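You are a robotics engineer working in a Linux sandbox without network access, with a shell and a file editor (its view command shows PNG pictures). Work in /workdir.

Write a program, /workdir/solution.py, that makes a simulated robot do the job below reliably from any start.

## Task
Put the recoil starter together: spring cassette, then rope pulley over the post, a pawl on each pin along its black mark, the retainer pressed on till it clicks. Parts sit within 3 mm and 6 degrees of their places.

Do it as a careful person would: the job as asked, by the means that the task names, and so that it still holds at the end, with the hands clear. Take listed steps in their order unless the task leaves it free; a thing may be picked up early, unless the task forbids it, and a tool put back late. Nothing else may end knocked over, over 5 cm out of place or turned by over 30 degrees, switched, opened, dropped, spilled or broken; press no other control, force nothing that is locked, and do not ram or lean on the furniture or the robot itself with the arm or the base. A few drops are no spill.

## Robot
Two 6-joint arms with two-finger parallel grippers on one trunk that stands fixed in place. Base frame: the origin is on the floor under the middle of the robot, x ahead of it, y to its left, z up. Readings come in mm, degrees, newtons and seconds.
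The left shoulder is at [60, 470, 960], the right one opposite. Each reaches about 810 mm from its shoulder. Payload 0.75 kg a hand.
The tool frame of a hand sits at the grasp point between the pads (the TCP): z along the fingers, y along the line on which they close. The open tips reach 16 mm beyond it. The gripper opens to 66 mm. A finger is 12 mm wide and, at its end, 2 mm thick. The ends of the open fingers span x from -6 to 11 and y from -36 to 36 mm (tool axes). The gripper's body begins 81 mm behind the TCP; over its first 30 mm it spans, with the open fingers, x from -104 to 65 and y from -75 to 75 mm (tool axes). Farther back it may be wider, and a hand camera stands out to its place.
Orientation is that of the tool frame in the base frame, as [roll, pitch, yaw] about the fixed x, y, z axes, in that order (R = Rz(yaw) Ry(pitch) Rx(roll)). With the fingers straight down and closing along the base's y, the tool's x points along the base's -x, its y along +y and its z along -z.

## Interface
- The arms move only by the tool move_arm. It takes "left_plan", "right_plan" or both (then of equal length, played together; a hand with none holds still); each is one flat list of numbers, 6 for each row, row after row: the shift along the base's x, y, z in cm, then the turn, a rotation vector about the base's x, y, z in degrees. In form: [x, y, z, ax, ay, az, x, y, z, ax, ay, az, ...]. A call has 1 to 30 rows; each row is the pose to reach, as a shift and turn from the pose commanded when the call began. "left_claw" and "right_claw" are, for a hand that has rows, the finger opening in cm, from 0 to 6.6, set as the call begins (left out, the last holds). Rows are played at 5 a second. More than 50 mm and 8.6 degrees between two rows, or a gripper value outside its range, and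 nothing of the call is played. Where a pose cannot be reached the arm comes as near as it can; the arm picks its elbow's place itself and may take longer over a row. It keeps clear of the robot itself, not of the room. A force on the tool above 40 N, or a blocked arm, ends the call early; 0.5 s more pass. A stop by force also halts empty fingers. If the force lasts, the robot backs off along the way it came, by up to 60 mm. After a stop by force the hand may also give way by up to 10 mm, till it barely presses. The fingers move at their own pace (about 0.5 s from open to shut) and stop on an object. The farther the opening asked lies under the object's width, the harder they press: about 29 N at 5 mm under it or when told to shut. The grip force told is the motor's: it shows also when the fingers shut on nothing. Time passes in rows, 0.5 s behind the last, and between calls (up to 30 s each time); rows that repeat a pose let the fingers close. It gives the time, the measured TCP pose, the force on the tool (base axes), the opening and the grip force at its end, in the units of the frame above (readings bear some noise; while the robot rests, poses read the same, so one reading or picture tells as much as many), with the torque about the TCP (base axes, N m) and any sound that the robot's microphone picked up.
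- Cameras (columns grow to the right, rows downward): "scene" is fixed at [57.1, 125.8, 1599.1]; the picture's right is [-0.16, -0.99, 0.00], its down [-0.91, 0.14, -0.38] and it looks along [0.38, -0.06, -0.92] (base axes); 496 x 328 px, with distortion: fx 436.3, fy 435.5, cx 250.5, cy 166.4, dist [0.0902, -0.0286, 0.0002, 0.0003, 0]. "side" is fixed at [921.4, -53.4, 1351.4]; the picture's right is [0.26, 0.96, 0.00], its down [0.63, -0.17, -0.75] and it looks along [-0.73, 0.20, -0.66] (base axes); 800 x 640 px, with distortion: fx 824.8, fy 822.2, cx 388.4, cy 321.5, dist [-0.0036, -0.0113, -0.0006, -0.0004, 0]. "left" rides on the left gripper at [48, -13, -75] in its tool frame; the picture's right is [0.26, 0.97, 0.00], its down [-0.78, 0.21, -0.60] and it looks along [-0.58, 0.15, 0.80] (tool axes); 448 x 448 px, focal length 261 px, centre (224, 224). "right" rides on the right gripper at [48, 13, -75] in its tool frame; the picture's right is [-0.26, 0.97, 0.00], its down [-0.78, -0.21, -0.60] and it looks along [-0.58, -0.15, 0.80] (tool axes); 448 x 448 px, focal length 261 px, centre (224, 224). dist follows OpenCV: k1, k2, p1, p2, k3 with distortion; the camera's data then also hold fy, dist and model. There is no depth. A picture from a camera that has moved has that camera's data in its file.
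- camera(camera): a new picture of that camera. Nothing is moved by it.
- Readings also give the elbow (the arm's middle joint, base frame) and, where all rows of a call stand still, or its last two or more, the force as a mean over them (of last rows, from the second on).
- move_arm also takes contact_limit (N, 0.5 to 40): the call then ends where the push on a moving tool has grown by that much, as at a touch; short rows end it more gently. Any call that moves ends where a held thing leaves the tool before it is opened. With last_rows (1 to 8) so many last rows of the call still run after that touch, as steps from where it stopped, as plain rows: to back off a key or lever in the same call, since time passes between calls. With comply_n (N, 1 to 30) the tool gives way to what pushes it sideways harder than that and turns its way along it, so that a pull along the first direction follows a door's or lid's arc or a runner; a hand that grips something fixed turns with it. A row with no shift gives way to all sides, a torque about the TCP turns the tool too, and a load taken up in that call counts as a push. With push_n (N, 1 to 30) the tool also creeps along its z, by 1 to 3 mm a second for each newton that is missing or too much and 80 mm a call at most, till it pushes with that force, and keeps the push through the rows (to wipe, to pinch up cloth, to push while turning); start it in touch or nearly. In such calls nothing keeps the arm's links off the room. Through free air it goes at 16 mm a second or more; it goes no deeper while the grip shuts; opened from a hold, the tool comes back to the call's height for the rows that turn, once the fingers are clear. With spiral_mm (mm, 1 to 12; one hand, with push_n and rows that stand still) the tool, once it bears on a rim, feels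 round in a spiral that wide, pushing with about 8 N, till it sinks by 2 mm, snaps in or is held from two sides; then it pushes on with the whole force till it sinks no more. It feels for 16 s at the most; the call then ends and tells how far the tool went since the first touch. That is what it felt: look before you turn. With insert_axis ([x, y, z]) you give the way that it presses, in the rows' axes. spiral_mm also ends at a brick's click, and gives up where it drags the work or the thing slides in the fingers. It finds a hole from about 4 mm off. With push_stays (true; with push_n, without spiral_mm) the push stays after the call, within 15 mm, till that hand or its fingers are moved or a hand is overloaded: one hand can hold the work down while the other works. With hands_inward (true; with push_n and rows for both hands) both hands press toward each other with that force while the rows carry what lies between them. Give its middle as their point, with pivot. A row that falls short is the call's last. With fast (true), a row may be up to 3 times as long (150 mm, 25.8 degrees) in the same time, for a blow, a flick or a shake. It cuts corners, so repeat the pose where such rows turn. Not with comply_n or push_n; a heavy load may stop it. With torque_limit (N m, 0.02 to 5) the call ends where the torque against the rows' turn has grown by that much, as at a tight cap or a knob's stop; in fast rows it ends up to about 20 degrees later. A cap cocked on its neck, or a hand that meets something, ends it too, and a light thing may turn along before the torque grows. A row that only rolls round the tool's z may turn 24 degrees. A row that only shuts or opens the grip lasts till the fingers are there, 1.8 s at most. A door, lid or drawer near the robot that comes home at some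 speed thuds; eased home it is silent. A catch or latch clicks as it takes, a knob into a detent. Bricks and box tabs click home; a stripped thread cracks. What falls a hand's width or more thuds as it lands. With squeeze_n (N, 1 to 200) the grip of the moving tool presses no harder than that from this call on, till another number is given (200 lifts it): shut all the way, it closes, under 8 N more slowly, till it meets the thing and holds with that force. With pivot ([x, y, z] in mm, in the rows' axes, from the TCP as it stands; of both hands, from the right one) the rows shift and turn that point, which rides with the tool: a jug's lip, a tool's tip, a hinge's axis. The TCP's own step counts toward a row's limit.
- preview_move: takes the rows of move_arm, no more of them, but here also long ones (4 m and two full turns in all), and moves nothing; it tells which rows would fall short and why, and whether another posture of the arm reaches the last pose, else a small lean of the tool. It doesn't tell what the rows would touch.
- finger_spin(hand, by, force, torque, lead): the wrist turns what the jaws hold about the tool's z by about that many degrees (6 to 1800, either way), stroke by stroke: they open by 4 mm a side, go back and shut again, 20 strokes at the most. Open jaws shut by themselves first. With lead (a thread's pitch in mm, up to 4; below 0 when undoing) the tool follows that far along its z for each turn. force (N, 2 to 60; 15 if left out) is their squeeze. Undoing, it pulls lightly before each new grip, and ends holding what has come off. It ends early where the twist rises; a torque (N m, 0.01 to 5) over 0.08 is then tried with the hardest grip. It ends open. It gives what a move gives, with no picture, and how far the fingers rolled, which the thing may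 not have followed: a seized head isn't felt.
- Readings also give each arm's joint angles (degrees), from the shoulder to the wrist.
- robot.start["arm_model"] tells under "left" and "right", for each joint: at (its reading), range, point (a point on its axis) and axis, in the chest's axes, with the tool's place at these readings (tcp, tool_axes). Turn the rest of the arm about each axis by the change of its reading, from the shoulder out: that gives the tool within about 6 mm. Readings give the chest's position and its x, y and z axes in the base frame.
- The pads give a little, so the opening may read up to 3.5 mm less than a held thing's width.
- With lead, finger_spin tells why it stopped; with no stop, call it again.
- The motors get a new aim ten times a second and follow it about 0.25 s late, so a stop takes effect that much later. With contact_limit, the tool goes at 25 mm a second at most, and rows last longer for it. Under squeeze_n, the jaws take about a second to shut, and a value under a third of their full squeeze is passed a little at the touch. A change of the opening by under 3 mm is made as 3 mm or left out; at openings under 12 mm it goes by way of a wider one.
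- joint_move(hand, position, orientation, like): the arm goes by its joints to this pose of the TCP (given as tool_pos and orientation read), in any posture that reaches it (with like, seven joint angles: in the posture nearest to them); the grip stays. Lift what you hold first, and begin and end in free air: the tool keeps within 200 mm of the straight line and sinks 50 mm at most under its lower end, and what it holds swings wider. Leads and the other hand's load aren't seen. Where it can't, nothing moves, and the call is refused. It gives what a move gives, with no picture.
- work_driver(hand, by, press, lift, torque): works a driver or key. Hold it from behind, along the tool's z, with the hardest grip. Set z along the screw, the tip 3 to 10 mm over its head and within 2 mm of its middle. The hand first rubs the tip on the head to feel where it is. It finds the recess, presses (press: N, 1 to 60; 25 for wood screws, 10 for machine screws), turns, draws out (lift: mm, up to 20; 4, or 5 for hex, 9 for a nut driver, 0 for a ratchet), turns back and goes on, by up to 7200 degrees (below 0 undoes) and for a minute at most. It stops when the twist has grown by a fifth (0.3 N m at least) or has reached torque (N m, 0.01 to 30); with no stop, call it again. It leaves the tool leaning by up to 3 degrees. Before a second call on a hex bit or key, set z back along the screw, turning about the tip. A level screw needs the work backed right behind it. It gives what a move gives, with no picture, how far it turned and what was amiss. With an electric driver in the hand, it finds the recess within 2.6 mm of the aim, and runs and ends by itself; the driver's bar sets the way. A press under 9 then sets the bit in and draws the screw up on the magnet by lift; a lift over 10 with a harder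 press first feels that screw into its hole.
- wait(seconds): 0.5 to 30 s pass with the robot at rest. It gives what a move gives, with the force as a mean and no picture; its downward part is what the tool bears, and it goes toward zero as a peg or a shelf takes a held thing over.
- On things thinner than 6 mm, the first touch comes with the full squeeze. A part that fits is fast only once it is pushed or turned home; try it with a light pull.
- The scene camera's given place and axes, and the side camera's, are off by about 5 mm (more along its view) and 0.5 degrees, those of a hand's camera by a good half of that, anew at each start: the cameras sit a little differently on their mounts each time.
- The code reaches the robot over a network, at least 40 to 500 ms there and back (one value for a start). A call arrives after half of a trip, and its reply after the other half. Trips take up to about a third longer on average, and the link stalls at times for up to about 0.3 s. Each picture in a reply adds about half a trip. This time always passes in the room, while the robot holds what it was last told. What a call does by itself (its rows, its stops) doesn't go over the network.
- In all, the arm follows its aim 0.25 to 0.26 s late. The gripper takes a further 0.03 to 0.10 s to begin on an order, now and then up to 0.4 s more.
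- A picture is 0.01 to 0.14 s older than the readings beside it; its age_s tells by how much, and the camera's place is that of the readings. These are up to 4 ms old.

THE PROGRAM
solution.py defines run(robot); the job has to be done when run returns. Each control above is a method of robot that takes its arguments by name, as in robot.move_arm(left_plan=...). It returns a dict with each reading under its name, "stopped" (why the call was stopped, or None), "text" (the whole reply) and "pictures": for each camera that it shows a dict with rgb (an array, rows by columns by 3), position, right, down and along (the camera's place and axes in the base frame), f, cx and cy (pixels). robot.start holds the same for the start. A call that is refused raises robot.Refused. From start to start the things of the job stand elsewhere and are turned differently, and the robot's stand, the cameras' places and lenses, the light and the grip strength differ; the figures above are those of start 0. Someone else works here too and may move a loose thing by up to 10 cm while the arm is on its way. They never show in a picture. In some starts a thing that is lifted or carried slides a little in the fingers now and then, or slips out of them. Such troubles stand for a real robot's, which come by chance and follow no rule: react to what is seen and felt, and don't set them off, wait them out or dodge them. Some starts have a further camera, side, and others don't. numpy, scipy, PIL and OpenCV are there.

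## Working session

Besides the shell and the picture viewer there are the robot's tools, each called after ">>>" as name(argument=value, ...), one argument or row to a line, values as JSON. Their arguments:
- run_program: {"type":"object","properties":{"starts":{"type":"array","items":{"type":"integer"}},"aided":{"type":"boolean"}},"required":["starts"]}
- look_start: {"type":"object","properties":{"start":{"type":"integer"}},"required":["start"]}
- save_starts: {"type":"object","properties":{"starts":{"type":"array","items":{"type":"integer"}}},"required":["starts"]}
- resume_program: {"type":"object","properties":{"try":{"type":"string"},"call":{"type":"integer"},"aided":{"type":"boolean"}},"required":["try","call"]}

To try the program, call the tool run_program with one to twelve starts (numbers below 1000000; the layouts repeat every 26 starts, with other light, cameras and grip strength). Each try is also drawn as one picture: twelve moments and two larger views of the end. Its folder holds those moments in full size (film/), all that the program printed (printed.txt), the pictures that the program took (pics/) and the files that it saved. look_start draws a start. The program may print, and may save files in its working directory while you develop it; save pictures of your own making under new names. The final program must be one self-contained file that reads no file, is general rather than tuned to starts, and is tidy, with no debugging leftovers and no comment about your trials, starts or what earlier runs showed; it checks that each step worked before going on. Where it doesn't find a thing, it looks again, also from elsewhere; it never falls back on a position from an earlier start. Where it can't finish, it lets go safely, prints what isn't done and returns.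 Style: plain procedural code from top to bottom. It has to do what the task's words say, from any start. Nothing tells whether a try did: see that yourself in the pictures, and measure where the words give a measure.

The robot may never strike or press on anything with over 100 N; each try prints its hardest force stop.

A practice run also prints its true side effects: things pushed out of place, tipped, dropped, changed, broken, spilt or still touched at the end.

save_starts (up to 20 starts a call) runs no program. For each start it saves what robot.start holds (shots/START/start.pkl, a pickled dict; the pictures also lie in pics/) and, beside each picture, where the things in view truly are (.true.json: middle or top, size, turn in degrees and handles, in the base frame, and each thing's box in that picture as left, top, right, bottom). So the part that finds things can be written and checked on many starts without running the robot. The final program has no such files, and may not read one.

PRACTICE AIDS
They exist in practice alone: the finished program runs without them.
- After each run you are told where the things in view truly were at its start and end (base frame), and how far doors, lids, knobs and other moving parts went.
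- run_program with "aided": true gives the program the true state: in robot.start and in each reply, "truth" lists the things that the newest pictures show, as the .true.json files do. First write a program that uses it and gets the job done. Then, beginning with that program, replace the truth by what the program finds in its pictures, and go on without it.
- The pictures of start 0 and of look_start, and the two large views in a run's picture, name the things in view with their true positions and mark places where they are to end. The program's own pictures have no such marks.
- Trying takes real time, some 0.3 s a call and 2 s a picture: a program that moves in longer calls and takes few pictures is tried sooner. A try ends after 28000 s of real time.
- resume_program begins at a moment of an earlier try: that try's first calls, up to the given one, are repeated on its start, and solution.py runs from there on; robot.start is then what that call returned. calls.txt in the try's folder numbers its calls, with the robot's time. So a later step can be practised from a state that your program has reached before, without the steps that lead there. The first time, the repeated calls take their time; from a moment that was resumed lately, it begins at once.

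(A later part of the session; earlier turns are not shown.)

```bash
cd /workdir && cat src/e_plan.py src/f_look.py src/z_dev.py; cat summary.txt
```

```text
# ------------------------------------------------------------------ keeping clear

BEAM_FRONT, BEAM_TOP = 192.0, 836.0     # the robot's own crossbeam


def box_points(*spans):
    axes = [np.linspace(low, high, int((high - low) / 18) + 2) for low, high in spans]
    points = np.array(list(product(*axes)))
    return points[((points == points.min(0)) | (points == points.max(0))).sum(1) > 1]


HAND_POINTS = np.vstack([
    box_points((-32, 27), (-78, 78), (-115, -72)), box_points((-105, -55), (-25, 25), (-140, -86)),
    box_points((36, 64), (-24, 24), (-100, -72)),
    [(*point, z) for point in ring(45, 12)[0] for z in range(-120, -240, -25)]])
FINGER_POINTS = np.vstack([np.linspace(FINGER[a], FINGER[b], 5) for a, b in ((0, 3), (0, 6), (1, 4), (2, 5))]
                          + [box_points((-30, 27), (0, 30), (-70, -50))])


def cylinders(things):
    """What the things take up, as rows of x, y, radius and top."""
    return np.array([(*carry_points(thing.pose, (x, y, 0))[:2], radius, thing.pose[2, 3] + top)
                     for thing in things if thing.pose is not None
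                     for x, y, radius, _, top in BODY[thing.kind]]).reshape(-1, 4)


def others(world, thing):
    return [other for other in world.things if other is not thing]


def hand_points(opening, load=None):
    """Points on the hand, in the tool frame; load is a held thing's kind and pose there."""
    finger = FINGER_POINTS + (0, opening / 2, 0)
    points = [HAND_POINTS, finger, finger * (1, -1, 1)]
    if load:
        for x, y, radius, bottom, _ in BODY[load[0]]:
            points.append(carry_points(load[1], np.c_[ring(radius, 12)[0] + (x, y), [bottom] * 12]))
    return np.vstack(points)


def clearance(world, tool, points, solids):
    """The least gap between the hand and the solids, the clutter, the bench and the robot's beam."""
    points = carry_points(tool, points)
    gap = min(np.maximum(points[:, 0] - BEAM_FRONT, np.abs(points[:, 2] - BEAM_TOP + 30) - 30).min(),
              points[:len(HAND_POINTS), 2].min() - BENCH_HEIGHT)
    solids = np.vstack([solids, world.clutter])
    solids = solids[norm(solids[:, :2] - tool[:2, 3], axis=1) < solids[:, 2] + 220]
    if len(solids):
        beside = np.hypot(points[:, :1] - solids[:, 0], points[:, 1:2] - solids[:, 1]) - solids[:, 2]
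        gap = min(gap, np.maximum(beside, points[:, 2:] - solids[:, 3]).min())
    return gap


def strain(arm, tool):
    """How awkward a pose is for the arm; infinite where it cannot be taken."""
    q = joints_for(arm, tool)
    if (q < JOINT_LOW).any() or (q > JOINT_HIGH).any():
        return np.inf
    tilt = 180 - lean_of(tool)
    return (tilt / 20) ** 2 + (q[5] / 120) ** 2 + (q[3] / 40) ** 2 + max(0, 1 - (q[2] - 27) / 15)


def cost(world, arm, tool, points, solids):
    """Strain, plus a price for coming near anything."""
    price = strain(arm, tool)
    if price < np.inf:
        gap = clearance(world, tool, points, solids)
        price += 4 * max(0, 1 - gap / 25) ** 2 if gap > 3 else np.inf
    return price


def within_reach(arm, tool):
    """The pose, drawn toward the shoulder if it lies too far out."""
    wrist = tool[:3, 3] - HAND * tool[:3, 2] - SHOULDER[arm.side]
    room = np.sqrt(max(WRIST_REACH ** 2 - wrist[2] ** 2, 0))
    return pose((*wrist[:2] * min(0, room / norm(wrist[:2]) - 1), 0)) @ tool


def travel(world, arm, goal):
    """Go to a pose by a way that keeps the hand and its load clear of everything."""
    start = tool_of(arm)
    points = hand_points(arm.opening, arm.grasp and (arm.grasp.thing.kind, arm.grasp.pose))
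    solids = cylinders(others(world, arm.grasp and arm.grasp.thing))
    margin = min(14, *(clearance(world, tool, points, solids) - 2 for tool in (start, goal)))
    chance, best = np.random.default_rng(0), (-np.inf, None)
    for attempt in range(200):
        height = max(start[2, 3], goal[2, 3]) + (15 * attempt if attempt < 8 else chance.uniform(0, 200))
        stops = [raised(tool, height - tool[2, 3]) for tool in (start, goal)]
        if attempt >= 8:
            shift = pose((*chance.normal(0, 70, 2), 0))
            stops = [stops[0], *[shift @ stop for stop in stops if chance.random() < 0.7], stops[1]]
        stops = [within_reach(arm, stop) for stop in stops]
        stops = [stop for stop in stops if min(norm(stop - start), norm(stop - goal)) > 1] + [goal]
        tools = [tool for a, b in zip([start] + stops, stops) for tool in line(arm.side, a, b)]
        if min(joints_for(arm, tool)[2] for tool in tools) < min(20, arm.joints[2] - 1):
            continue
        best = max(best, (min(clearance(world, tool, points, solids) for tool in tools), stops),
                   key=lambda way: way[0])
        if best[0] >= margin:
            break
    if best[0] < min(margin, 2):
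        raise Failure(f"no free way for the {arm.side} arm")
    arm.parked = False
    move(arm, *best[1])


def park(world, arm):
    if not arm.parked:
        out = np.sign(SHOULDER[arm.side][1])
        travel(world, arm, pose((380, out * 580, 1080), 0, 180))
        arm.parked = True


# ------------------------------------------------------------------ keeping track of things

ON_BENCH = (10, 10, 1.0, 0.7, 0.7, 10)
ALL_YAWS = {"housing": range(-6, 9, 3), "pulley": range(-90, 90, 9), "pawl": range(-180, 180, 12)}
NEAR_YAWS = {"housing": range(-6, 9, 3), "pulley": range(-12, 13, 6), "pawl": range(-18, 19, 6)}
RADIUS = {"housing": 66, "cassette": 28, "pulley": 39, "pawl": 15, "retainer": 21}
CLUTTER = {"bottle": [(42, 194)], "funnel": [(50, 25), (34, 55), (14, 102)], "carton": [(72, 74)]}
SEEN = 0.55                 # share of a thing's edges that a picture has to confirm


def new_world(robot):
    """Each thing has a pose, if known. A seated part also has its base and its place on that."""
    things = [SimpleNamespace(kind=kind, pose=None, base=None, place=None, measured=False, home=None)
              for kind in ("housing", "cassette", "pulley", "pawl", "pawl", "retainer")]
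    return SimpleNamespace(robot=robot, arms=[new_arm(robot, side) for side in SHOULDER], things=things,
                           cameras=[name for name in ("scene", "side") if name in robot.start["pictures"]],
                           housing=things[0], pulley=things[2], clutter=np.zeros((0, 4)), misses=[], stands=[])


def loose(world, kind):
    held = [arm.grasp.thing for arm in world.arms if arm.grasp]
    return [thing for thing in world.things
            if thing.kind == kind and thing.base is None and all(thing is not other for other in held)]


def seated(world):
    return [thing for thing in world.things if thing.base is not None]


def place_housing(world, frame):
    """Note the housing's pose, and with it those of the parts on it."""
    world.housing.pose, world.housing.measured = frame, True
    for thing in seated(world):
        thing.pose = thing.base.pose @ thing.place


def distance(arm, spot):
    return norm(spot[:2] - SHOULDER[arm.side][:2])


def handiest_arm(world, spot):
    return min(world.arms, key=lambda arm: distance(arm, spot) - 90 * arm.calibrated)


def use(world, arm):
    """Get the other arm out of the way, and this one calibrated."""
    if not arm.calibrated:
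        calibrate(world, arm)
    for other in world.arms:
        if other is not arm:
            park(world, other)


def sweep(world):
    """Pictures of the hands' cameras from high over the bench."""
    pictures = []
    for arm in world.arms:
        out = np.sign(SHOULDER[arm.side][1])
        for x, y, yaw in ((300, 330, -40), (330, 150, -30), (440, 150, -30), (440, 150, -110)):
            travel(world, arm, pose((x, out * y, 960), out * yaw, 190))
            pictures.append(hand_picture(arm))
        park(world, arm)
    return pictures


def survey(world, thorough=False):
    """Find the housing, the clutter and the loose parts from afar, with the arms out of the way."""
    for arm in world.arms:
        park(world, arm)
    fixed = [prepare(world.robot.camera(camera=name)["pictures"][name])
             for name in world.cameras]
    pictures = fixed + (sweep(world) if thorough else [])
    housing = world.housing
    sightings = [(picture, spot) for picture in pictures
                 for _, spot in peaks(likeness(picture, "housing"), 100, 0.95, 1)]
    if not sightings:
        if thorough:
            raise Failure("the housing is not to be seen")
        return survey(world, True)
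    picture, spot = sightings[0]
    if not (housing.measured and norm(spot - housing.pose[:2, 3]) < 28):
        place_housing(world, pose((*spot, BENCH_HEIGHT), handle_yaw(picture, spot)))
        housing.measured = False
    for picture, spot in sightings:
        if norm(housing.pose[:2, 3] - spot) < 45:
            picture.camera = pose((*housing.pose[:2, 3] - spot, 0)) @ picture.camera

    free = within(housing.pose[:2, 3], 430) & ~within(housing.pose[:2, 3], 72)
    votes = [clutter_likeness(behind(picture, ("housing", housing.pose))) for picture in fixed]
    world.clutter, apart_from = np.zeros((0, 4)), ~within(housing.pose[:2, 3], 95)
    for name, shape in CLUTTER.items():
        for _, spot in peaks(sum(vote[name] for vote in votes) * apart_from, 100, 0.15, 2 if name == "carton" else 1):
            world.clutter = np.vstack([world.clutter, [(*spot, r, BENCH_HEIGHT + top) for r, top in shape]])
            apart_from &= ~within(spot, 100)
            free &= ~within(spot, 45)
            note(' clutter', name, spot, _)

    for kind in ("pulley", "retainer", "cassette", "pawl"):
        scores = np.max([likeness(picture, kind) * (0.75 if k else 1) for k, picture in enumerate(pictures)], 0)
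        for missed, spot in world.misses:
            scores[within(spot, 22)] *= 0.6 if missed == kind else 1
        for thing in loose(world, kind):
            found = peaks(scores * free, 25, 0.1, 1)
            note(' survey', kind, found)
            thing.pose, thing.measured = pose((*found[0][1], BENCH_HEIGHT)) if found else None, False
            if found:
                free &= ~within(found[0][1], RADIUS[kind] + 5)


def viewpoint(world, arm, spot, turn=0, back=55, height=85):
    """An easy pose from which the arm's camera sees a spot. turn is counted from the
    direction in which the arm reaches out to the spot."""
    yaw = bearing(spot - SHOULDER[arm.side][:2]) + turn
    points, solids, options = hand_points(WIDE_OPEN), cylinders(world.things), []
    for aside, tilt, farther in product(range(-150, 180, 30), range(-30, 40, 10), (0, 40, 80, 130, 190)):
        place = spot - (back + farther) * heading(yaw + aside)
        tool = pose((*place, arm.bench + height + 0.45 * farther), yaw + aside, 180 - tilt)
        _, down, depth = carry_points(inv(tool @ arm.mount), (*spot, arm.bench))
        price = strain(arm, tool) / 3 + (aside / 45) ** 2 + farther / 40 + 12 * (down / depth - 0.1) ** 2
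        if price < np.inf and -0.5 < down / depth < 0.6:
            options.append((price, tool))
    for _, tool in sorted(options, key=lambda option: option[0]):
        if clearance(world, tool, points, solids) > 14:
            return tool
    raise Failure(f"the {arm.side} camera cannot get a view of {np.round(spot)}")


def look_at(world, arm, spot, *view):
    travel(world, arm, viewpoint(world, arm, spot, *view))
    if arm.opening < WIDE_OPEN - 1:
        set_opening(arm, WIDE_OPEN)
    return hand_picture(arm)


def sight_housing(world, picture, doubt):
    """The housing's pose in a picture, or None. It is sought where it was, then farther off."""
    known = world.housing.pose

    def near(guess, span):
        parts = [(thing.kind, guess @ inv(known) @ thing.pose) for thing in seated(world)]
        return wide_fit(behind(picture, *parts), "housing", guess, span, doubt, NEAR_YAWS["housing"])

    best = near(known, 14)
    if best[1] < 0.7:
        for _, spot in peaks(likeness(picture, "housing") * within(known[:2, 3], 170), 60, 0.3, 2):
            for rise in (0, -9, 9) if doubt[2] > 5 else (0,):
                best = best_fit([best, near(pose((*spot, known[2, 3] + rise), yaw_of(known)), 14)])
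    if apart(best[0], known) > 2:
        best = near(best[0], 1.2)
    note('  housing q', best[1], to_vector(inv(known) @ best[0]) if best[1] else '')
    return best[0] if best[1] > SEEN else None


def solve_arm(arm, mount, views):
    """Fit the arm's joint offsets, its camera's mount and the housing's pose to its views,
    each of them joint angles and the housing's pose in the camera. Gives that pose and the misfit."""
    spread = np.array([0.2, 0.4, 0.4, 3, 3, 3, 0.5, 0.5, 0.7, 0.3, 0.3, 0.3])
    first = level(forward(arm.side, views[0][0]) @ mount @ views[0][1])

    def errors(x):
        camera, housing, result = mount @ from_vector(x[6:12]), first @ pose(x[12:15], x[15]), []
        for q, seen in views:
            error = to_vector(inv(housing) @ forward(arm.side, q + x[:6]) @ camera @ seen)
            error[5] = (error[5] + 7.5) % 15 - 7.5
            result += [*error / (0.3, 0.3, 0.4, 0.15, 0.15, 0.15) * 190 / norm(seen[:3, 3])]
        return np.r_[result, x[:12] / spread]

    solution = least_squares(errors, np.zeros(16))
    housing = first @ pose(solution.x[12:15], solution.x[15])
    arm.offsets, arm.mount, arm.bench = solution.x[:6], mount @ from_vector(solution.x[6:12]), housing[2, 3]
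    return housing, np.abs(solution.fun[:-12]).max()


def calibrate(world, arm):
    """Learn how the hand truly stands, from views of the housing from several sides."""
    for other in world.arms:
        if other is not arm:
            park(world, other)
    pictures, views = [], []
    for view in [(0, 85, 130), (65, 60, 100), (-65, 60, 100), (0, 45, 90)] * 3:
        picture = look_at(world, arm, world.housing.pose[:2, 3], *view)
        keep('cal', arm, picture)
        pictures.append(picture)
        seen = sight_housing(world, picture, (20, 20, 20, 4, 4, 10))
        if seen is None:
            survey(world)
            continue
        mount, quality = find_mount(arm, pictures[-4:])
        mount = mount if quality > 0.6 else arm.given_mount
        views.append((arm.joints, inv(picture.camera) @ seen))
        housing, misfit = solve_arm(arm, mount, views)
        if misfit > 4:
            views = views[-1:]
            housing, misfit = solve_arm(arm, mount, views)
        place_housing(world, housing)
        note('view', len(views), arm.offsets, housing[:3, 3], yaw_of(housing), 'misfit', misfit)
        if len(views) >= 4 and quality > 0.6:
            arm.calibrated = True
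            return
    raise Failure(f"the {arm.side} camera has not seen the housing well enough")


def find_housing(world):
    """Find the housing from afar, measure it from near by, and survey the bench from it."""
    survey(world)
    arm = handiest_arm(world, world.housing.pose[:2, 3])
    if arm.calibrated:
        picture = look_at(world, arm, world.housing.pose[:2, 3], 0, 85, 130)
        seen = sight_housing(world, picture, (20, 20, 2, 1, 1, 10))
< truncated lines 323-501 >
... rope pulley [351.0, 224.0, 718.0] [78.0, 78.0, 32.0] -19.0 [702.0, 734.0]
     starter pawl [370.0, 95.0, 706.0] [12.0, 27.0, 9.0] -168.0 [702.0, 711.0]
     starter pawl [563.0, -19.0, 706.0] [12.0, 27.0, 9.0] -112.0 [702.0, 711.0]
     retainer [336.0, 358.0, 709.0] [42.0, 40.0, 14.0] 96.0 [702.0, 716.0]
    other: [('fuel bottle cap', [495.0, 424.0], 896.0), ('fuel bottle', [495.0, 424.0], 892.0), ('funnel', [608.0, 339.0], 802.0)]
10 ['scene', 'right', 'left', 'side'] L [449.5, 228.3, 937.7] [179.4, -1.1, 179.8] R [331.9, -119.0, 1036.1] [-179.0, -0.8, -179.7] chest [-0.2, 0.1, 960.0] scene [  13.5  -27.7 1604.8] (328, 496, 3) 428
     starter housing [298.0, -79.0, 729.0] [128.0, 159.0, 55.0] -142.0 [702.0, 757.0]
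     spring cassette [437.0, 88.0, 707.0] [56.0, 53.0, 10.0] 24.0 [702.0, 712.0]
     rope pulley [299.0, 122.0, 718.0] [78.0, 78.0, 32.0] -94.0 [702.0, 734.0]
     starter pawl [525.0, 122.0, 706.0] [12.0, 27.0, 9.0] 49.0 [702.0, 711.0]
     starter pawl [443.0, 17.0, 706.0] [12.0, 27.0, 9.0] 31.0 [702.0, 711.0]
     retainer [441.0, -186.0, 709.0] [42.0, 40.0, 14.0] 103.0 [702.0, 716.0]
    other: [('fuel bottle cap', [600.0, 150.0], 896.0), ('fuel bottle', [600.0, 150.0], 892.0), ('funnel', [620.0, 10.0], 802.0), ('hose clips carton', [565.0, -155.0], 772.0), ('index card', [800.0, 350.0], 705.0)]
11 ['scene', 'right', 'left', 'side'] L [376.2, 180.6, 982.5] [179.3, -0.9, 179.8] R [403.2, -101.0, 949.4] [-179.0, -0.9, -179.7] chest [-0.1, 0.0, 960.1] scene [ 114.1 -100.3 1587.7] (328, 496, 3) 438
     starter housing [331.0, 30.0, 729.0] [128.0, 159.0, 55.0] 48.0 [702.0, 757.0]
     spring cassette [342.0, 250.0, 707.0] [56.0, 53.0, 10.0] -158.0 [702.0, 712.0]
     rope pulley [395.0, 157.0, 718.0] [78.0, 78.0, 32.0] 46.0 [702.0, 734.0]
     starter pawl [454.0, -43.0, 706.0] [12.0, 27.0, 9.0] 164.0 [702.0, 711.0]
     starter pawl [411.0, -99.0, 706.0] [12.0, 27.0, 9.0] -21.0 [702.0, 711.0]
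     retainer [507.0, 65.0, 709.0] [42.0, 40.0, 14.0] 29.0 [702.0, 716.0]
    other: [('fuel bottle cap', [389.0, 389.0], 896.0), ('fuel bottle', [389.0, 389.0], 892.0), ('funnel', [502.0, 304.0], 802.0), ('hose clips carton', [580.0, 148.0], 772.0)]
12 ['scene', 'right', 'left', 'side'] L [384.2, 162.3, 971.5] [179.1, -0.9, 179.8] R [367.3, -197.0, 942.6] [-179.3, -0.8, -179.6] chest [-0.0, -0.1, 959.9] scene [ 780.1 -177.5 1889.6] (328, 496, 3) 438
     starter housing [499.0, -124.0, 729.0] [128.0, 159.0, 55.0] 38.0 [702.0, 757.0]
     spring cassette [435.0, 223.0, 707.0] [56.0, 53.0, 10.0] 137.0 [702.0, 712.0]
     rope pulley [377.0, 97.0, 718.0] [78.0, 78.0, 32.0] 124.0 [702.0, 734.0]
     starter pawl [552.0, 131.0, 706.0] [12.0, 27.0, 9.0] 101.0 [702.0, 711.0]
     starter pawl [528.0, 76.0, 706.0] [12.0, 27.0, 9.0] 129.0 [702.0, 711.0]
     retainer [572.0, -29.0, 709.0] [42.0, 40.0, 14.0] 37.0 [702.0, 716.0]
    other: [('fuel bottle cap', [530.0, 318.0], 896.0), ('fuel bottle', [530.0, 318.0], 892.0), ('funnel', [643.0, 234.0], 802.0), ('hose clips carton', [721.0, 78.0], 772.0)]
13 ['scene', 'right', 'left', 'side'] L [451.0, 364.1, 1026.0] [179.6, -1.1, 179.9] R [351.1, -3.7, 984.8] [-178.8, -0.8, -179.4] chest [-0.1, 0.2, 960.0] scene [ 700.   -23.2 1937.4] (328, 496, 3) 438
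     starter housing [455.0, 187.0, 729.0] [128.0, 159.0, 55.0] -45.0 [702.0, 757.0]
     spring cassette [432.0, 359.0, 707.0] [56.0, 53.0, 10.0] 103.0 [702.0, 712.0]
     rope pulley [343.0, 278.0, 718.0] [78.0, 78.0, 32.0] 123.0 [702.0, 734.0]
     starter pawl [547.0, 146.0, 706.0] [12.0, 27.0, 9.0] 43.0 [702.0, 711.0]
     starter pawl [457.0, -58.0, 706.0] [12.0, 27.0, 9.0] 129.0 [702.0, 711.0]
     retainer [452.0, 20.0, 709.0] [42.0, 40.0, 14.0] -52.0 [702.0, 716.0]
    other: [('fuel bottle cap', [459.0, 460.0], 896.0), ('fuel bottle', [459.0, 460.0], 892.0), ('funnel', [573.0, 375.0], 802.0), ('hose clips carton', [650.0, 219.0], 772.0), ('parts scale tare button', [628.0, 565.0], 0), ('measuring jug', [813.0, 432.0], 847.0)]
14 ['scene', 'right', 'left', 'side'] L [428.3, 218.4, 971.8] [179.3, -1.0, 179.8] R [399.0, -117.8, 948.9] [-179.1, -0.9, -179.7] chest [0.2, 0.0, 960.1] scene [ 181.9   10.6 1644.6] (328, 496, 3) 380
     starter housing [402.0, -50.0, 729.0] [128.0, 159.0, 55.0] 32.0 [702.0, 757.0]
     spring cassette [437.0, 129.0, 707.0] [56.0, 53.0, 10.0] -6.0 [702.0, 712.0]
     rope pulley [309.0, 160.0, 718.0] [78.0, 78.0, 32.0] -51.0 [702.0, 734.0]
     starter pawl [559.0, -58.0, 706.0] [12.0, 27.0, 9.0] 132.0 [702.0, 711.0]
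     starter pawl [513.0, 53.0, 706.0] [12.0, 27.0, 9.0] -77.0 [702.0, 711.0]
     retainer [466.0, -193.0, 709.0] [42.0, 40.0, 14.0] 112.0 [702.0, 716.0]
    other: [('fuel bottle cap', [460.0, 318.0], 896.0), ('fuel bottle', [460.0, 318.0], 892.0), ('funnel', [573.0, 233.0], 802.0), ('hose clips carton', [651.0, 78.0], 772.0), ('measuring jug', [813.0, 290.0], 847.0)]
15 ['scene', 'right', 'left', 'side'] L [381.3, 170.5, 964.6] [179.1, -0.9, 179.8] R [385.9, -156.6, 964.8] [-179.1, -0.9, -179.7] chest [0.0, 0.1, 959.9] scene [  60.1   59.2 1609.2] (328, 496, 3) 338
     starter housing [403.0, -40.0, 729.0] [128.0, 159.0, 55.0] -90.0 [702.0, 757.0]
     spring cassette [468.0, 128.0, 707.0] [56.0, 53.0, 10.0] -77.0 [702.0, 712.0]
     rope pulley [269.0, 71.0, 718.0] [78.0, 78.0, 32.0] 91.0 [702.0, 734.0]
     starter pawl [409.0, -144.0, 706.0] [12.0, 27.0, 9.0] -41.0 [702.0, 711.0]
     starter pawl [529.0, 47.0, 706.0] [12.0, 27.0, 9.0] -173.0 [702.0, 711.0]
     retainer [261.0, -68.0, 709.0] [42.0, 40.0, 14.0] 137.0 [702.0, 716.0]
    other: [('fuel bottle cap', [600.0, 150.0], 896.0), ('hose clips carton', [565.0, -155.0], 772.0), ('fuel bottle', [600.0, 150.0], 892.0), ('funnel', [620.0, 10.0], 802.0)]
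16 ['scene', 'right', 'left', 'side'] L [479.4, 317.6, 967.9] [179.6, -1.1, -180.0] R [340.3, -89.8, 972.2] [-179.0, -0.7, -179.6] chest [-0.1, 0.1, 959.8] scene [ 627.7   44.3 1573. ] (328, 496, 3) 387
     starter housing [444.0, 117.0, 729.0] [128.0, 159.0, 55.0] -46.0 [702.0, 757.0]
     spring cassette [232.0, 141.0, 707.0] [56.0, 53.0, 10.0] -94.0 [702.0, 712.0]
     rope pulley [380.0, -25.0, 718.0] [78.0, 78.0, 32.0] -58.0 [702.0, 734.0]
     starter pawl [346.0, 245.0, 706.0] [12.0, 27.0, 9.0] 161.0 [702.0, 711.0]
     starter pawl [500.0, 17.0, 706.0] [12.0, 27.0, 9.0] 107.0 [702.0, 711.0]
     retainer [565.0, 62.0, 709.0] [42.0, 40.0, 14.0] -123.0 [702.0, 716.0]
    other: [('fuel bottle cap', [459.0, 389.0], 896.0), ('fuel bottle', [459.0, 389.0], 892.0), ('funnel', [573.0, 304.0], 802.0), ('hose clips carton', [650.0, 149.0], 772.0), ('parts scale tare button', [628.0, 495.0], 0), ('measuring jug', [813.0, 361.0], 847.0), ('parts scale', [650.0, 594.0], 720.0), ('index card', [459.0, 672.0], 705.0)]
17 ['scene', 'right', 'left', 'side'] L [373.6, 185.4, 990.7] [179.4, -0.9, 179.7] R [332.1, -118.9, 1043.6] [-179.0, -0.8, -179.8] chest [-0.1, -0.1, 960.1] scene [ 532.2  -52.3 1653.1] (328, 496, 3) 370
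     starter housing [499.0, 3.0, 729.0] [128.0, 159.0, 55.0] -132.0 [702.0, 757.0]
     spring cassette [336.0, 215.0, 707.0] [56.0, 53.0, 10.0] 85.0 [702.0, 712.0]
     rope pulley [389.0, 119.0, 718.0] [78.0, 78.0, 32.0] -45.0 [702.0, 734.0]
     starter pawl [382.0, -100.0, 706.0] [12.0, 27.0, 9.0] 41.0 [702.0, 711.0]
     starter pawl [501.0, -136.0, 706.0] [12.0, 27.0, 9.0] -175.0 [702.0, 711.0]
     retainer [621.0, -62.0, 709.0] [42.0, 40.0, 14.0] -146.0 [702.0, 716.0]
    other: [('fuel bottle cap', [460.0, 318.0], 896.0), ('fuel bottle', [460.0, 318.0], 892.0), ('funnel', [573.0, 233.0], 802.0), ('hose clips carton', [651.0, 78.0], 772.0), ('parts scale tare button', [629.0, 424.0], 0)]
18 ['scene', 'right', 'left', 'side'] L [353.8, 327.5, 962.9] [179.5, -0.9, 179.9] R [402.7, -103.3, 951.0] [-179.1, -0.9, -179.7] chest [-0.0, -0.1, 959.9] scene [ 132.9   -5.5 1621.4] (328, 496, 3) 341
     starter housing [490.0, 80.0, 729.0] [128.0, 159.0, 55.0] -45.0 [702.0, 757.0]
     spring cassette [388.0, 253.0, 707.0] [56.0, 53.0, 10.0] -135.0 [702.0, 712.0]
     rope pulley [331.0, 172.0, 718.0] [78.0, 78.0, 32.0] -24.0 [702.0, 734.0]
     starter pawl [481.0, -142.0, 706.0] [12.0, 27.0, 9.0] -95.0 [702.0, 711.0]
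     starter pawl [267.0, 55.0, 706.0] [12.0, 27.0, 9.0] -104.0 [702.0, 711.0]
     retainer [365.0, 16.0, 709.0] [42.0, 40.0, 14.0] -17.0 [702.0, 716.0]
    other: [('fuel bottle cap', [495.0, 354.0], 896.0), ('fuel bottle', [495.0, 354.0], 892.0), ('funnel', [608.0, 269.0], 802.0), ('hose clips carton', [686.0, 113.0], 772.0), ('parts scale tare button', [664.0, 459.0], 0), ('index card', [495.0, 636.0], 705.0)]
19 ['scene', 'right', 'left', 'side'] L [338.4, 306.8, 996.8] [179.4, -1.0, 179.9] R [285.3, -25.6, 911.7] [-178.8, -0.8, -179.6] chest [-0.1, 0.1, 960.1] scene [ 165.5  300.2 1683.9] (328, 496, 3) 369
     starter housing [435.0, 108.0, 729.0] [128.0, 159.0, 55.0] -59.0 [702.0, 757.0]
     spring cassette [591.0, 54.0, 707.0] [56.0, 53.0, 10.0] -47.0 [702.0, 712.0]
     rope pulley [270.0, 317.0, 718.0] [78.0, 78.0, 32.0] -132.0 [702.0, 734.0]
     starter pawl [378.0, -15.0, 706.0] [12.0, 27.0, 9.0] 22.0 [702.0, 711.0]
     starter pawl [419.0, -76.0, 706.0] [12.0, 27.0, 9.0] -125.0 [702.0, 711.0]
     retainer [579.0, -29.0, 709.0] [42.0, 40.0, 14.0] -44.0 [702.0, 716.0]
    other: [('fuel bottle cap', [459.0, 389.0], 896.0), ('fuel bottle', [459.0, 389.0], 892.0), ('funnel', [573.0, 304.0], 802.0), ('hose clips carton', [650.0, 149.0], 772.0), ('parts scale tare button', [628.0, 495.0], 0)]
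20 ['scene', 'right', 'left', 'side'] L [400.8, 220.7, 936.9] [179.2, -1.1, 179.8] R [281.8, -57.9, 950.5] [-178.9, -0.6, -179.7] chest [0.0, -0.2, 959.9] scene [ -13.6   30.5 1591.2] (328, 496, 3) 364
     starter housing [444.0, 28.0, 729.0] [128.0, 159.0, 55.0] 20.0 [702.0, 757.0]
     spring cassette [342.0, 284.0, 707.0] [56.0, 53.0, 10.0] 145.0 [702.0, 712.0]
     rope pulley [285.0, 136.0, 718.0] [78.0, 78.0, 32.0] 43.0 [702.0, 734.0]
     starter pawl [390.0, 213.0, 706.0] [12.0, 27.0, 9.0] 150.0 [702.0, 711.0]
     starter pawl [266.0, 0.0, 706.0] [12.0, 27.0, 9.0] -36.0 [702.0, 711.0]
     retainer [411.0, -137.0, 709.0] [42.0, 40.0, 14.0] -145.0 [702.0, 716.0]
    other: [('fuel bottle cap', [424.0, 354.0], 896.0), ('fuel bottle', [424.0, 354.0], 892.0), ('funnel', [537.0, 269.0], 802.0), ('hose clips carton', [615.0, 113.0], 772.0), ('parts scale tare button', [593.0, 459.0], 0), ('measuring jug', [778.0, 325.0], 847.0)]
21 ['scene', 'right', 'left', 'side'] L [366.6, 199.2, 934.3] [179.3, -0.8, 179.9] R [393.2, -137.6, 960.0] [-179.1, -0.8, -179.7] chest [-0.0, -0.0, 959.9] scene [ 130.5  -12.7 1563.4] (328, 496, 3) 438
     starter housing [502.0, 143.0, 729.0] [128.0, 159.0, 55.0] -44.0 [702.0, 757.0]
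     spring cassette [339.0, 145.0, 707.0] [56.0, 53.0, 10.0] 70.0 [702.0, 712.0]
     rope pulley [453.0, -25.0, 718.0] [78.0, 78.0, 32.0] 61.0 [702.0, 734.0]
     starter pawl [556.0, 19.0, 706.0] [12.0, 27.0, 9.0] 141.0 [702.0, 711.0]
     starter pawl [550.0, 58.0, 706.0] [12.0, 27.0, 9.0] 119.0 [702.0, 711.0]
     retainer [404.0, 284.0, 709.0] [42.0, 40.0, 14.0] 173.0 [702.0, 716.0]
    other: [('fuel bottle cap', [495.0, 424.0], 896.0), ('fuel bottle', [495.0, 424.0], 892.0), ('funnel', [608.0, 339.0], 802.0), ('hose clips carton', [686.0, 184.0], 772.0)]
22 ['scene', 'right', 'left', 'side'] L [417.6, 328.6, 1029.3] [179.5, -1.1, 179.9] R [395.8, -129.1, 938.3] [-179.1, -0.9, -179.7] chest [-0.1, -0.1, 959.9] scene [ 607.8  181.9 1580.6] (328, 496, 3) 438
     starter housing [429.0, 52.0, 729.0] [128.0, 159.0, 55.0] -49.0 [702.0, 757.0]
     spring cassette [316.0, 272.0, 707.0] [56.0, 53.0, 10.0] 40.0 [702.0, 712.0]
     rope pulley [353.0, 162.0, 718.0] [78.0, 78.0, 32.0] -59.0 [702.0, 734.0]
     starter pawl [329.0, -12.0, 706.0] [12.0, 27.0, 9.0] 38.0 [702.0, 711.0]
     starter pawl [560.0, 22.0, 706.0] [12.0, 27.0, 9.0] 61.0 [702.0, 711.0]
     retainer [434.0, -127.0, 709.0] [42.0, 40.0, 14.0] 166.0 [702.0, 716.0]
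    other: [('fuel bottle cap', [424.0, 354.0], 896.0), ('fuel bottle', [424.0, 354.0], 892.0), ('funnel', [537.0, 269.0], 802.0), ('parts scale tare button', [593.0, 459.0], 0), ('hose clips carton', [615.0, 113.0], 772.0), ('parts scale', [615.0, 559.0], 720.0), ('measuring jug', [778.0, 325.0], 847.0), ('index card', [424.0, 636.0], 705.0)]
23 ['scene', 'right', 'left', 'side'] L [372.1, 245.2, 1039.9] [179.2, -1.0, 179.9] R [325.1, -137.1, 1002.0] [-179.1, -0.9, -179.7] chest [0.1, 0.0, 960.0] scene [ 431.     5.6 1639.4] (328, 496, 3) 353
     starter housing [455.0, 45.0, 729.0] [128.0, 159.0, 55.0] -45.0 [702.0, 757.0]
     spring cassette [421.0, 215.0, 707.0] [56.0, 53.0, 10.0] -107.0 [702.0, 712.0]
     rope pulley [260.0, 97.0, 718.0] [78.0, 78.0, 32.0] 33.0 [702.0, 734.0]
     starter pawl [489.0, 169.0, 706.0] [12.0, 27.0, 9.0] -86.0 [702.0, 711.0]
     starter pawl [547.0, -11.0, 706.0] [12.0, 27.0, 9.0] -22.0 [702.0, 711.0]
     retainer [414.0, -125.0, 709.0] [42.0, 40.0, 14.0] 94.0 [702.0, 716.0]
    other: [('fuel bottle cap', [460.0, 318.0], 896.0), ('fuel bottle', [460.0, 318.0], 892.0), ('funnel', [573.0, 233.0], 802.0), ('hose clips carton', [651.0, 78.0], 772.0), ('parts scale tare button', [629.0, 424.0], 0)]
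24 ['scene', 'right', 'left', 'side'] L [353.9, 265.5, 1031.2] [179.3, -0.9, 179.8] R [283.2, -51.8, 1037.8] [-178.9, -0.7, -179.6] chest [-0.1, 0.0, 960.0] scene [ 419.2  -71.3 1654.5] (328, 496, 3) 374
     starter housing [457.0, 80.0, 729.0] [128.0, 159.0, 55.0] -36.0 [702.0, 757.0]
     spring cassette [428.0, 257.0, 707.0] [56.0, 53.0, 10.0] 64.0 [702.0, 712.0]
     rope pulley [327.0, 192.0, 718.0] [78.0, 78.0, 32.0] -88.0 [702.0, 734.0]
     starter pawl [396.0, -64.0, 706.0] [12.0, 27.0, 9.0] -171.0 [702.0, 711.0]
     starter pawl [429.0, -110.0, 706.0] [12.0, 27.0, 9.0] 79.0 [702.0, 711.0]
     retainer [582.0, -28.0, 709.0] [42.0, 40.0, 14.0] -61.0 [702.0, 716.0]
    other: [('fuel bottle cap', [495.0, 354.0], 896.0), ('fuel bottle', [495.0, 354.0], 892.0), ('funnel', [608.0, 269.0], 802.0)]
25 ['scene', 'right', 'left', 'side'] L [359.8, 212.4, 1031.3] [179.3, -0.9, 179.8] R [402.2, -107.5, 955.2] [-179.0, -1.0, -179.7] chest [0.1, 0.0, 960.2] scene [ 140.7  219.6 1649. ] (328, 496, 3) 438
     starter housing [406.0, -3.0, 729.0] [128.0, 159.0, 55.0] -47.0 [702.0, 757.0]
     spring cassette [453.0, -153.0, 707.0] [56.0, 53.0, 10.0] -144.0 [702.0, 712.0]
     rope pulley [281.0, 129.0, 718.0] [78.0, 78.0, 32.0] -76.0 [702.0, 734.0]
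     starter pawl [594.0, -111.0, 706.0] [12.0, 27.0, 9.0] -1.0 [702.0, 711.0]
     starter pawl [257.0, 29.0, 706.0] [12.0, 27.0, 9.0] 87.0 [702.0, 711.0]
     retainer [572.0, -54.0, 709.0] [42.0, 40.0, 14.0] -58.0 [702.0, 716.0]
    other: [('fuel bottle cap', [495.0, 283.0], 896.0), ('fuel bottle', [495.0, 283.0], 892.0), ('funnel', [608.0, 198.0], 802.0), ('hose clips carton', [686.0, 43.0], 772.0)]
```

```bash
cd /workdir && sed -n '/^def find_housing/,$p' src/f_look.py; cat src/z_dev.py; cat ed.py t_mv.py; cat resume.txt; ls runs
```

```text
def find_housing(world):
    """Find the housing from afar, measure it from near by, and survey the bench from it."""
    survey(world)
    arm = handiest_arm(world, world.housing.pose[:2, 3])
    if arm.calibrated:
        picture = look_at(world, arm, world.housing.pose[:2, 3], 0, 85, 130)
        seen = sight_housing(world, picture, (20, 20, 2, 1, 1, 10))
        if seen is None:
            raise Failure("the housing is not where it was")
        place_housing(world, level(seen))
    else:
        calibrate(world, arm)
    survey(world)


def sight_loose(world, arm, picture, kind, near):
    """The loose part of a kind that a picture shows nearest to a spot, or None."""
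    scores = likeness(picture, kind) * within(near, 140)
    for thing in world.things:
        if thing.pose is not None and (thing is world.housing or thing.measured and thing.kind != kind):
            scores[within(thing.pose[:2, 3], RADIUS[thing.kind])] = 0
    spots = [spot for _, spot in peaks(scores, 22, 0.45, 3)]
    for spot in sorted(spots, key=lambda spot: norm(spot - near)) + [near]:
        found, quality = wide_fit(picture, kind, pose((*spot, arm.bench)), 12, ON_BENCH, ALL_YAWS.get(kind, (0,)))
        note('  sight', kind, spot, quality, found[:3, 3], yaw_of(found))
        if quality > SEEN:
            thing = min(loose(world, kind), key=lambda t: 100 if t.pose is None else apart(t.pose, found))
            thing.pose, thing.measured = level(found), True
            return thing
    return None


def find(world, kind):
    """A loose part of this kind, with its pose measured from near by."""
    for attempt in range(5):
        known = [thing for thing in loose(world, kind) if thing.pose is not None]
        if known:
            thing = min(known, key=lambda t: apart(t.pose, world.housing.pose) - 1000 * t.measured)
            if thing.measured:
                return thing
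            spot = thing.pose[:2, 3]
            arm = handiest_arm(world, spot)
            use(world, arm)
            for turn in (0, 60, -60)[:2 + (attempt > 0)]:
                picture = look_at(world, arm, spot, turn)
                keep('see_' + kind, arm, picture)
                thing = sight_loose(world, arm, picture, kind, spot)
                if thing:
                    return thing
            world.misses.append((kind, spot))
        survey(world, thorough=attempt % 2 == 1)
    raise Failure(f"the {kind} is not to be found")




import pickle, time, traceback, os
np.set_printoptions(precision=2, suppress=True, linewidth=200)
LOG, NOTES, T0 = [], [], time.time()
def note(*a):
    NOTES.append(' '.join(str(np.round(x, 2) if isinstance(x, (float, np.floating, np.ndarray)) else x) for x in a))
note.moves = []
def keep(name, arm, picture):
    LOG.append((name, arm.side, SimpleNamespace(**{k: v for k, v in vars(picture).items() if k != 'channels'}), tool_of(arm), arm.opening, arm.grasp and arm.grasp.prior, snap(WORLD[0])))
    note(f'  [{len(LOG) - 1} {name} t={arm.reply["time"]}]')
def snap(world):
    robot = world.robot
    world.robot = None
    for arm in world.arms: arm.robot = None; arm.reply = {k: v for k, v in arm.reply.items() if k != 'pictures'}
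    data = pickle.dumps(world)
    world.robot = robot
    for arm in world.arms: arm.robot = robot
    return data
class Counted:
    def __init__(self, robot): self._r, self.n = robot, 0
    def __getattr__(self, name):
        value = getattr(self._r, name)
        if name in ('start', 'Refused'): return value
        def call(**k):
            self.n += 1
            reply = value(**k)
            heard = [l for l in reply['text'].split('\n') if l.startswith(('heard', 'stopped'))]
            if heard: note('   HEARD', self.n, reply.get('time'), heard)
            return reply
        return call
_run, _print, _new_world, _install, WORLD = run, print, new_world, install, []
def print(*a):
    note('PRINT', *a); _print(str(a[0])[:110])
def new_world(robot):
    if robot.start['time'] > 1:
        path = open('/workdir/resume.txt').read().strip()
        world = pickle.load(open('/workdir/runs/' + path, 'rb')); world.robot = robot
        robot.n = int(path.split('_')[-1][:-4])
        for arm in world.arms: arm.robot = robot
    else:
        world = _new_world(robot)
    WORLD.append(world)
    return world
def install(world, kind):
    open(f'w_{kind}_{world.robot.n}.pkl', 'wb').write(snap(world))
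    note('INSTALL', kind, 'call', world.robot.n)
    _install(world, kind)
def run(robot):
    try:
        _run(Counted(robot))
    except Exception:
        note(traceback.format_exc()); raise
    finally:
        note('real', time.time() - T0, 'cpu', time.process_time())
        pickle.dump(LOG, open('log.pkl', 'wb')); pickle.dump(note.moves, open('moves.pkl', 'wb')); open('notes.txt', 'w').write('\n'.join(NOTES) + '\n')
def sub(f,a,b):
    f='src/'+f; s=open(f).read(); assert s.count(a)==1,(f,a,s.count(a)); open(f,'w').write(s.replace(a,b))
def func(f,name,new):
    import re
    f='src/'+f; s=open(f).read()
    m=re.search(r'^def '+name+r'\(.*?(?=^\S|\Z)',s[:],re.S|re.M)
    a=m.start(); rest=s[a+4:]
    n=re.search(r'\n\n\n|\n*\Z',rest)
    b=a+4+n.start()
    s=s[:a]+new.strip('\n')+s[b:] if new.strip() else s[:a]+s[b+3:]
    open(f,'w').write(s)
import pickle,numpy as np,sys,glob
np.set_printoptions(precision=2,suppress=True,linewidth=220,sign=' ')
M=pickle.load(open(glob.glob(f'runs/{sys.argv[1]}*/moves.pkl')[0],'rb'))
for side,start,path,way,cmd,q,free in M[int(sys.argv[2]):int(sys.argv[3])]:
    f=lambda v:' '.join(f'{x:6.2f}' for x in v)
    print(side[0],int(free),len(path),'want',f((path[-1]-start)[:5]),'| way',' '.join('-0+'[int(w)+1] for w in way[:5]),'| got',f((q-start)[:5]),'| trail',f((cmd-q)[:5]))
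print(q)
018_start1/w_pawl_180.pkl
003_start0
004_start10
005_start10
006_start10
007_start11
008_start9
009_start9
010_start26
010_start27
010_start28
010_start29
010_start30
010_start31
010_start32
010_start33
010_start34
010_start35
010_start36
010_start37
011_start35
011_start38
011_start39
011_start40
011_start41
011_start42
011_start43
011_start44
011_start45
011_start46
011_start47
011_start48
012_start9
013_start9
014_start9
015_start3
015_start9
016_start3
017_start3
018_start1
018_start3
019_start1
```

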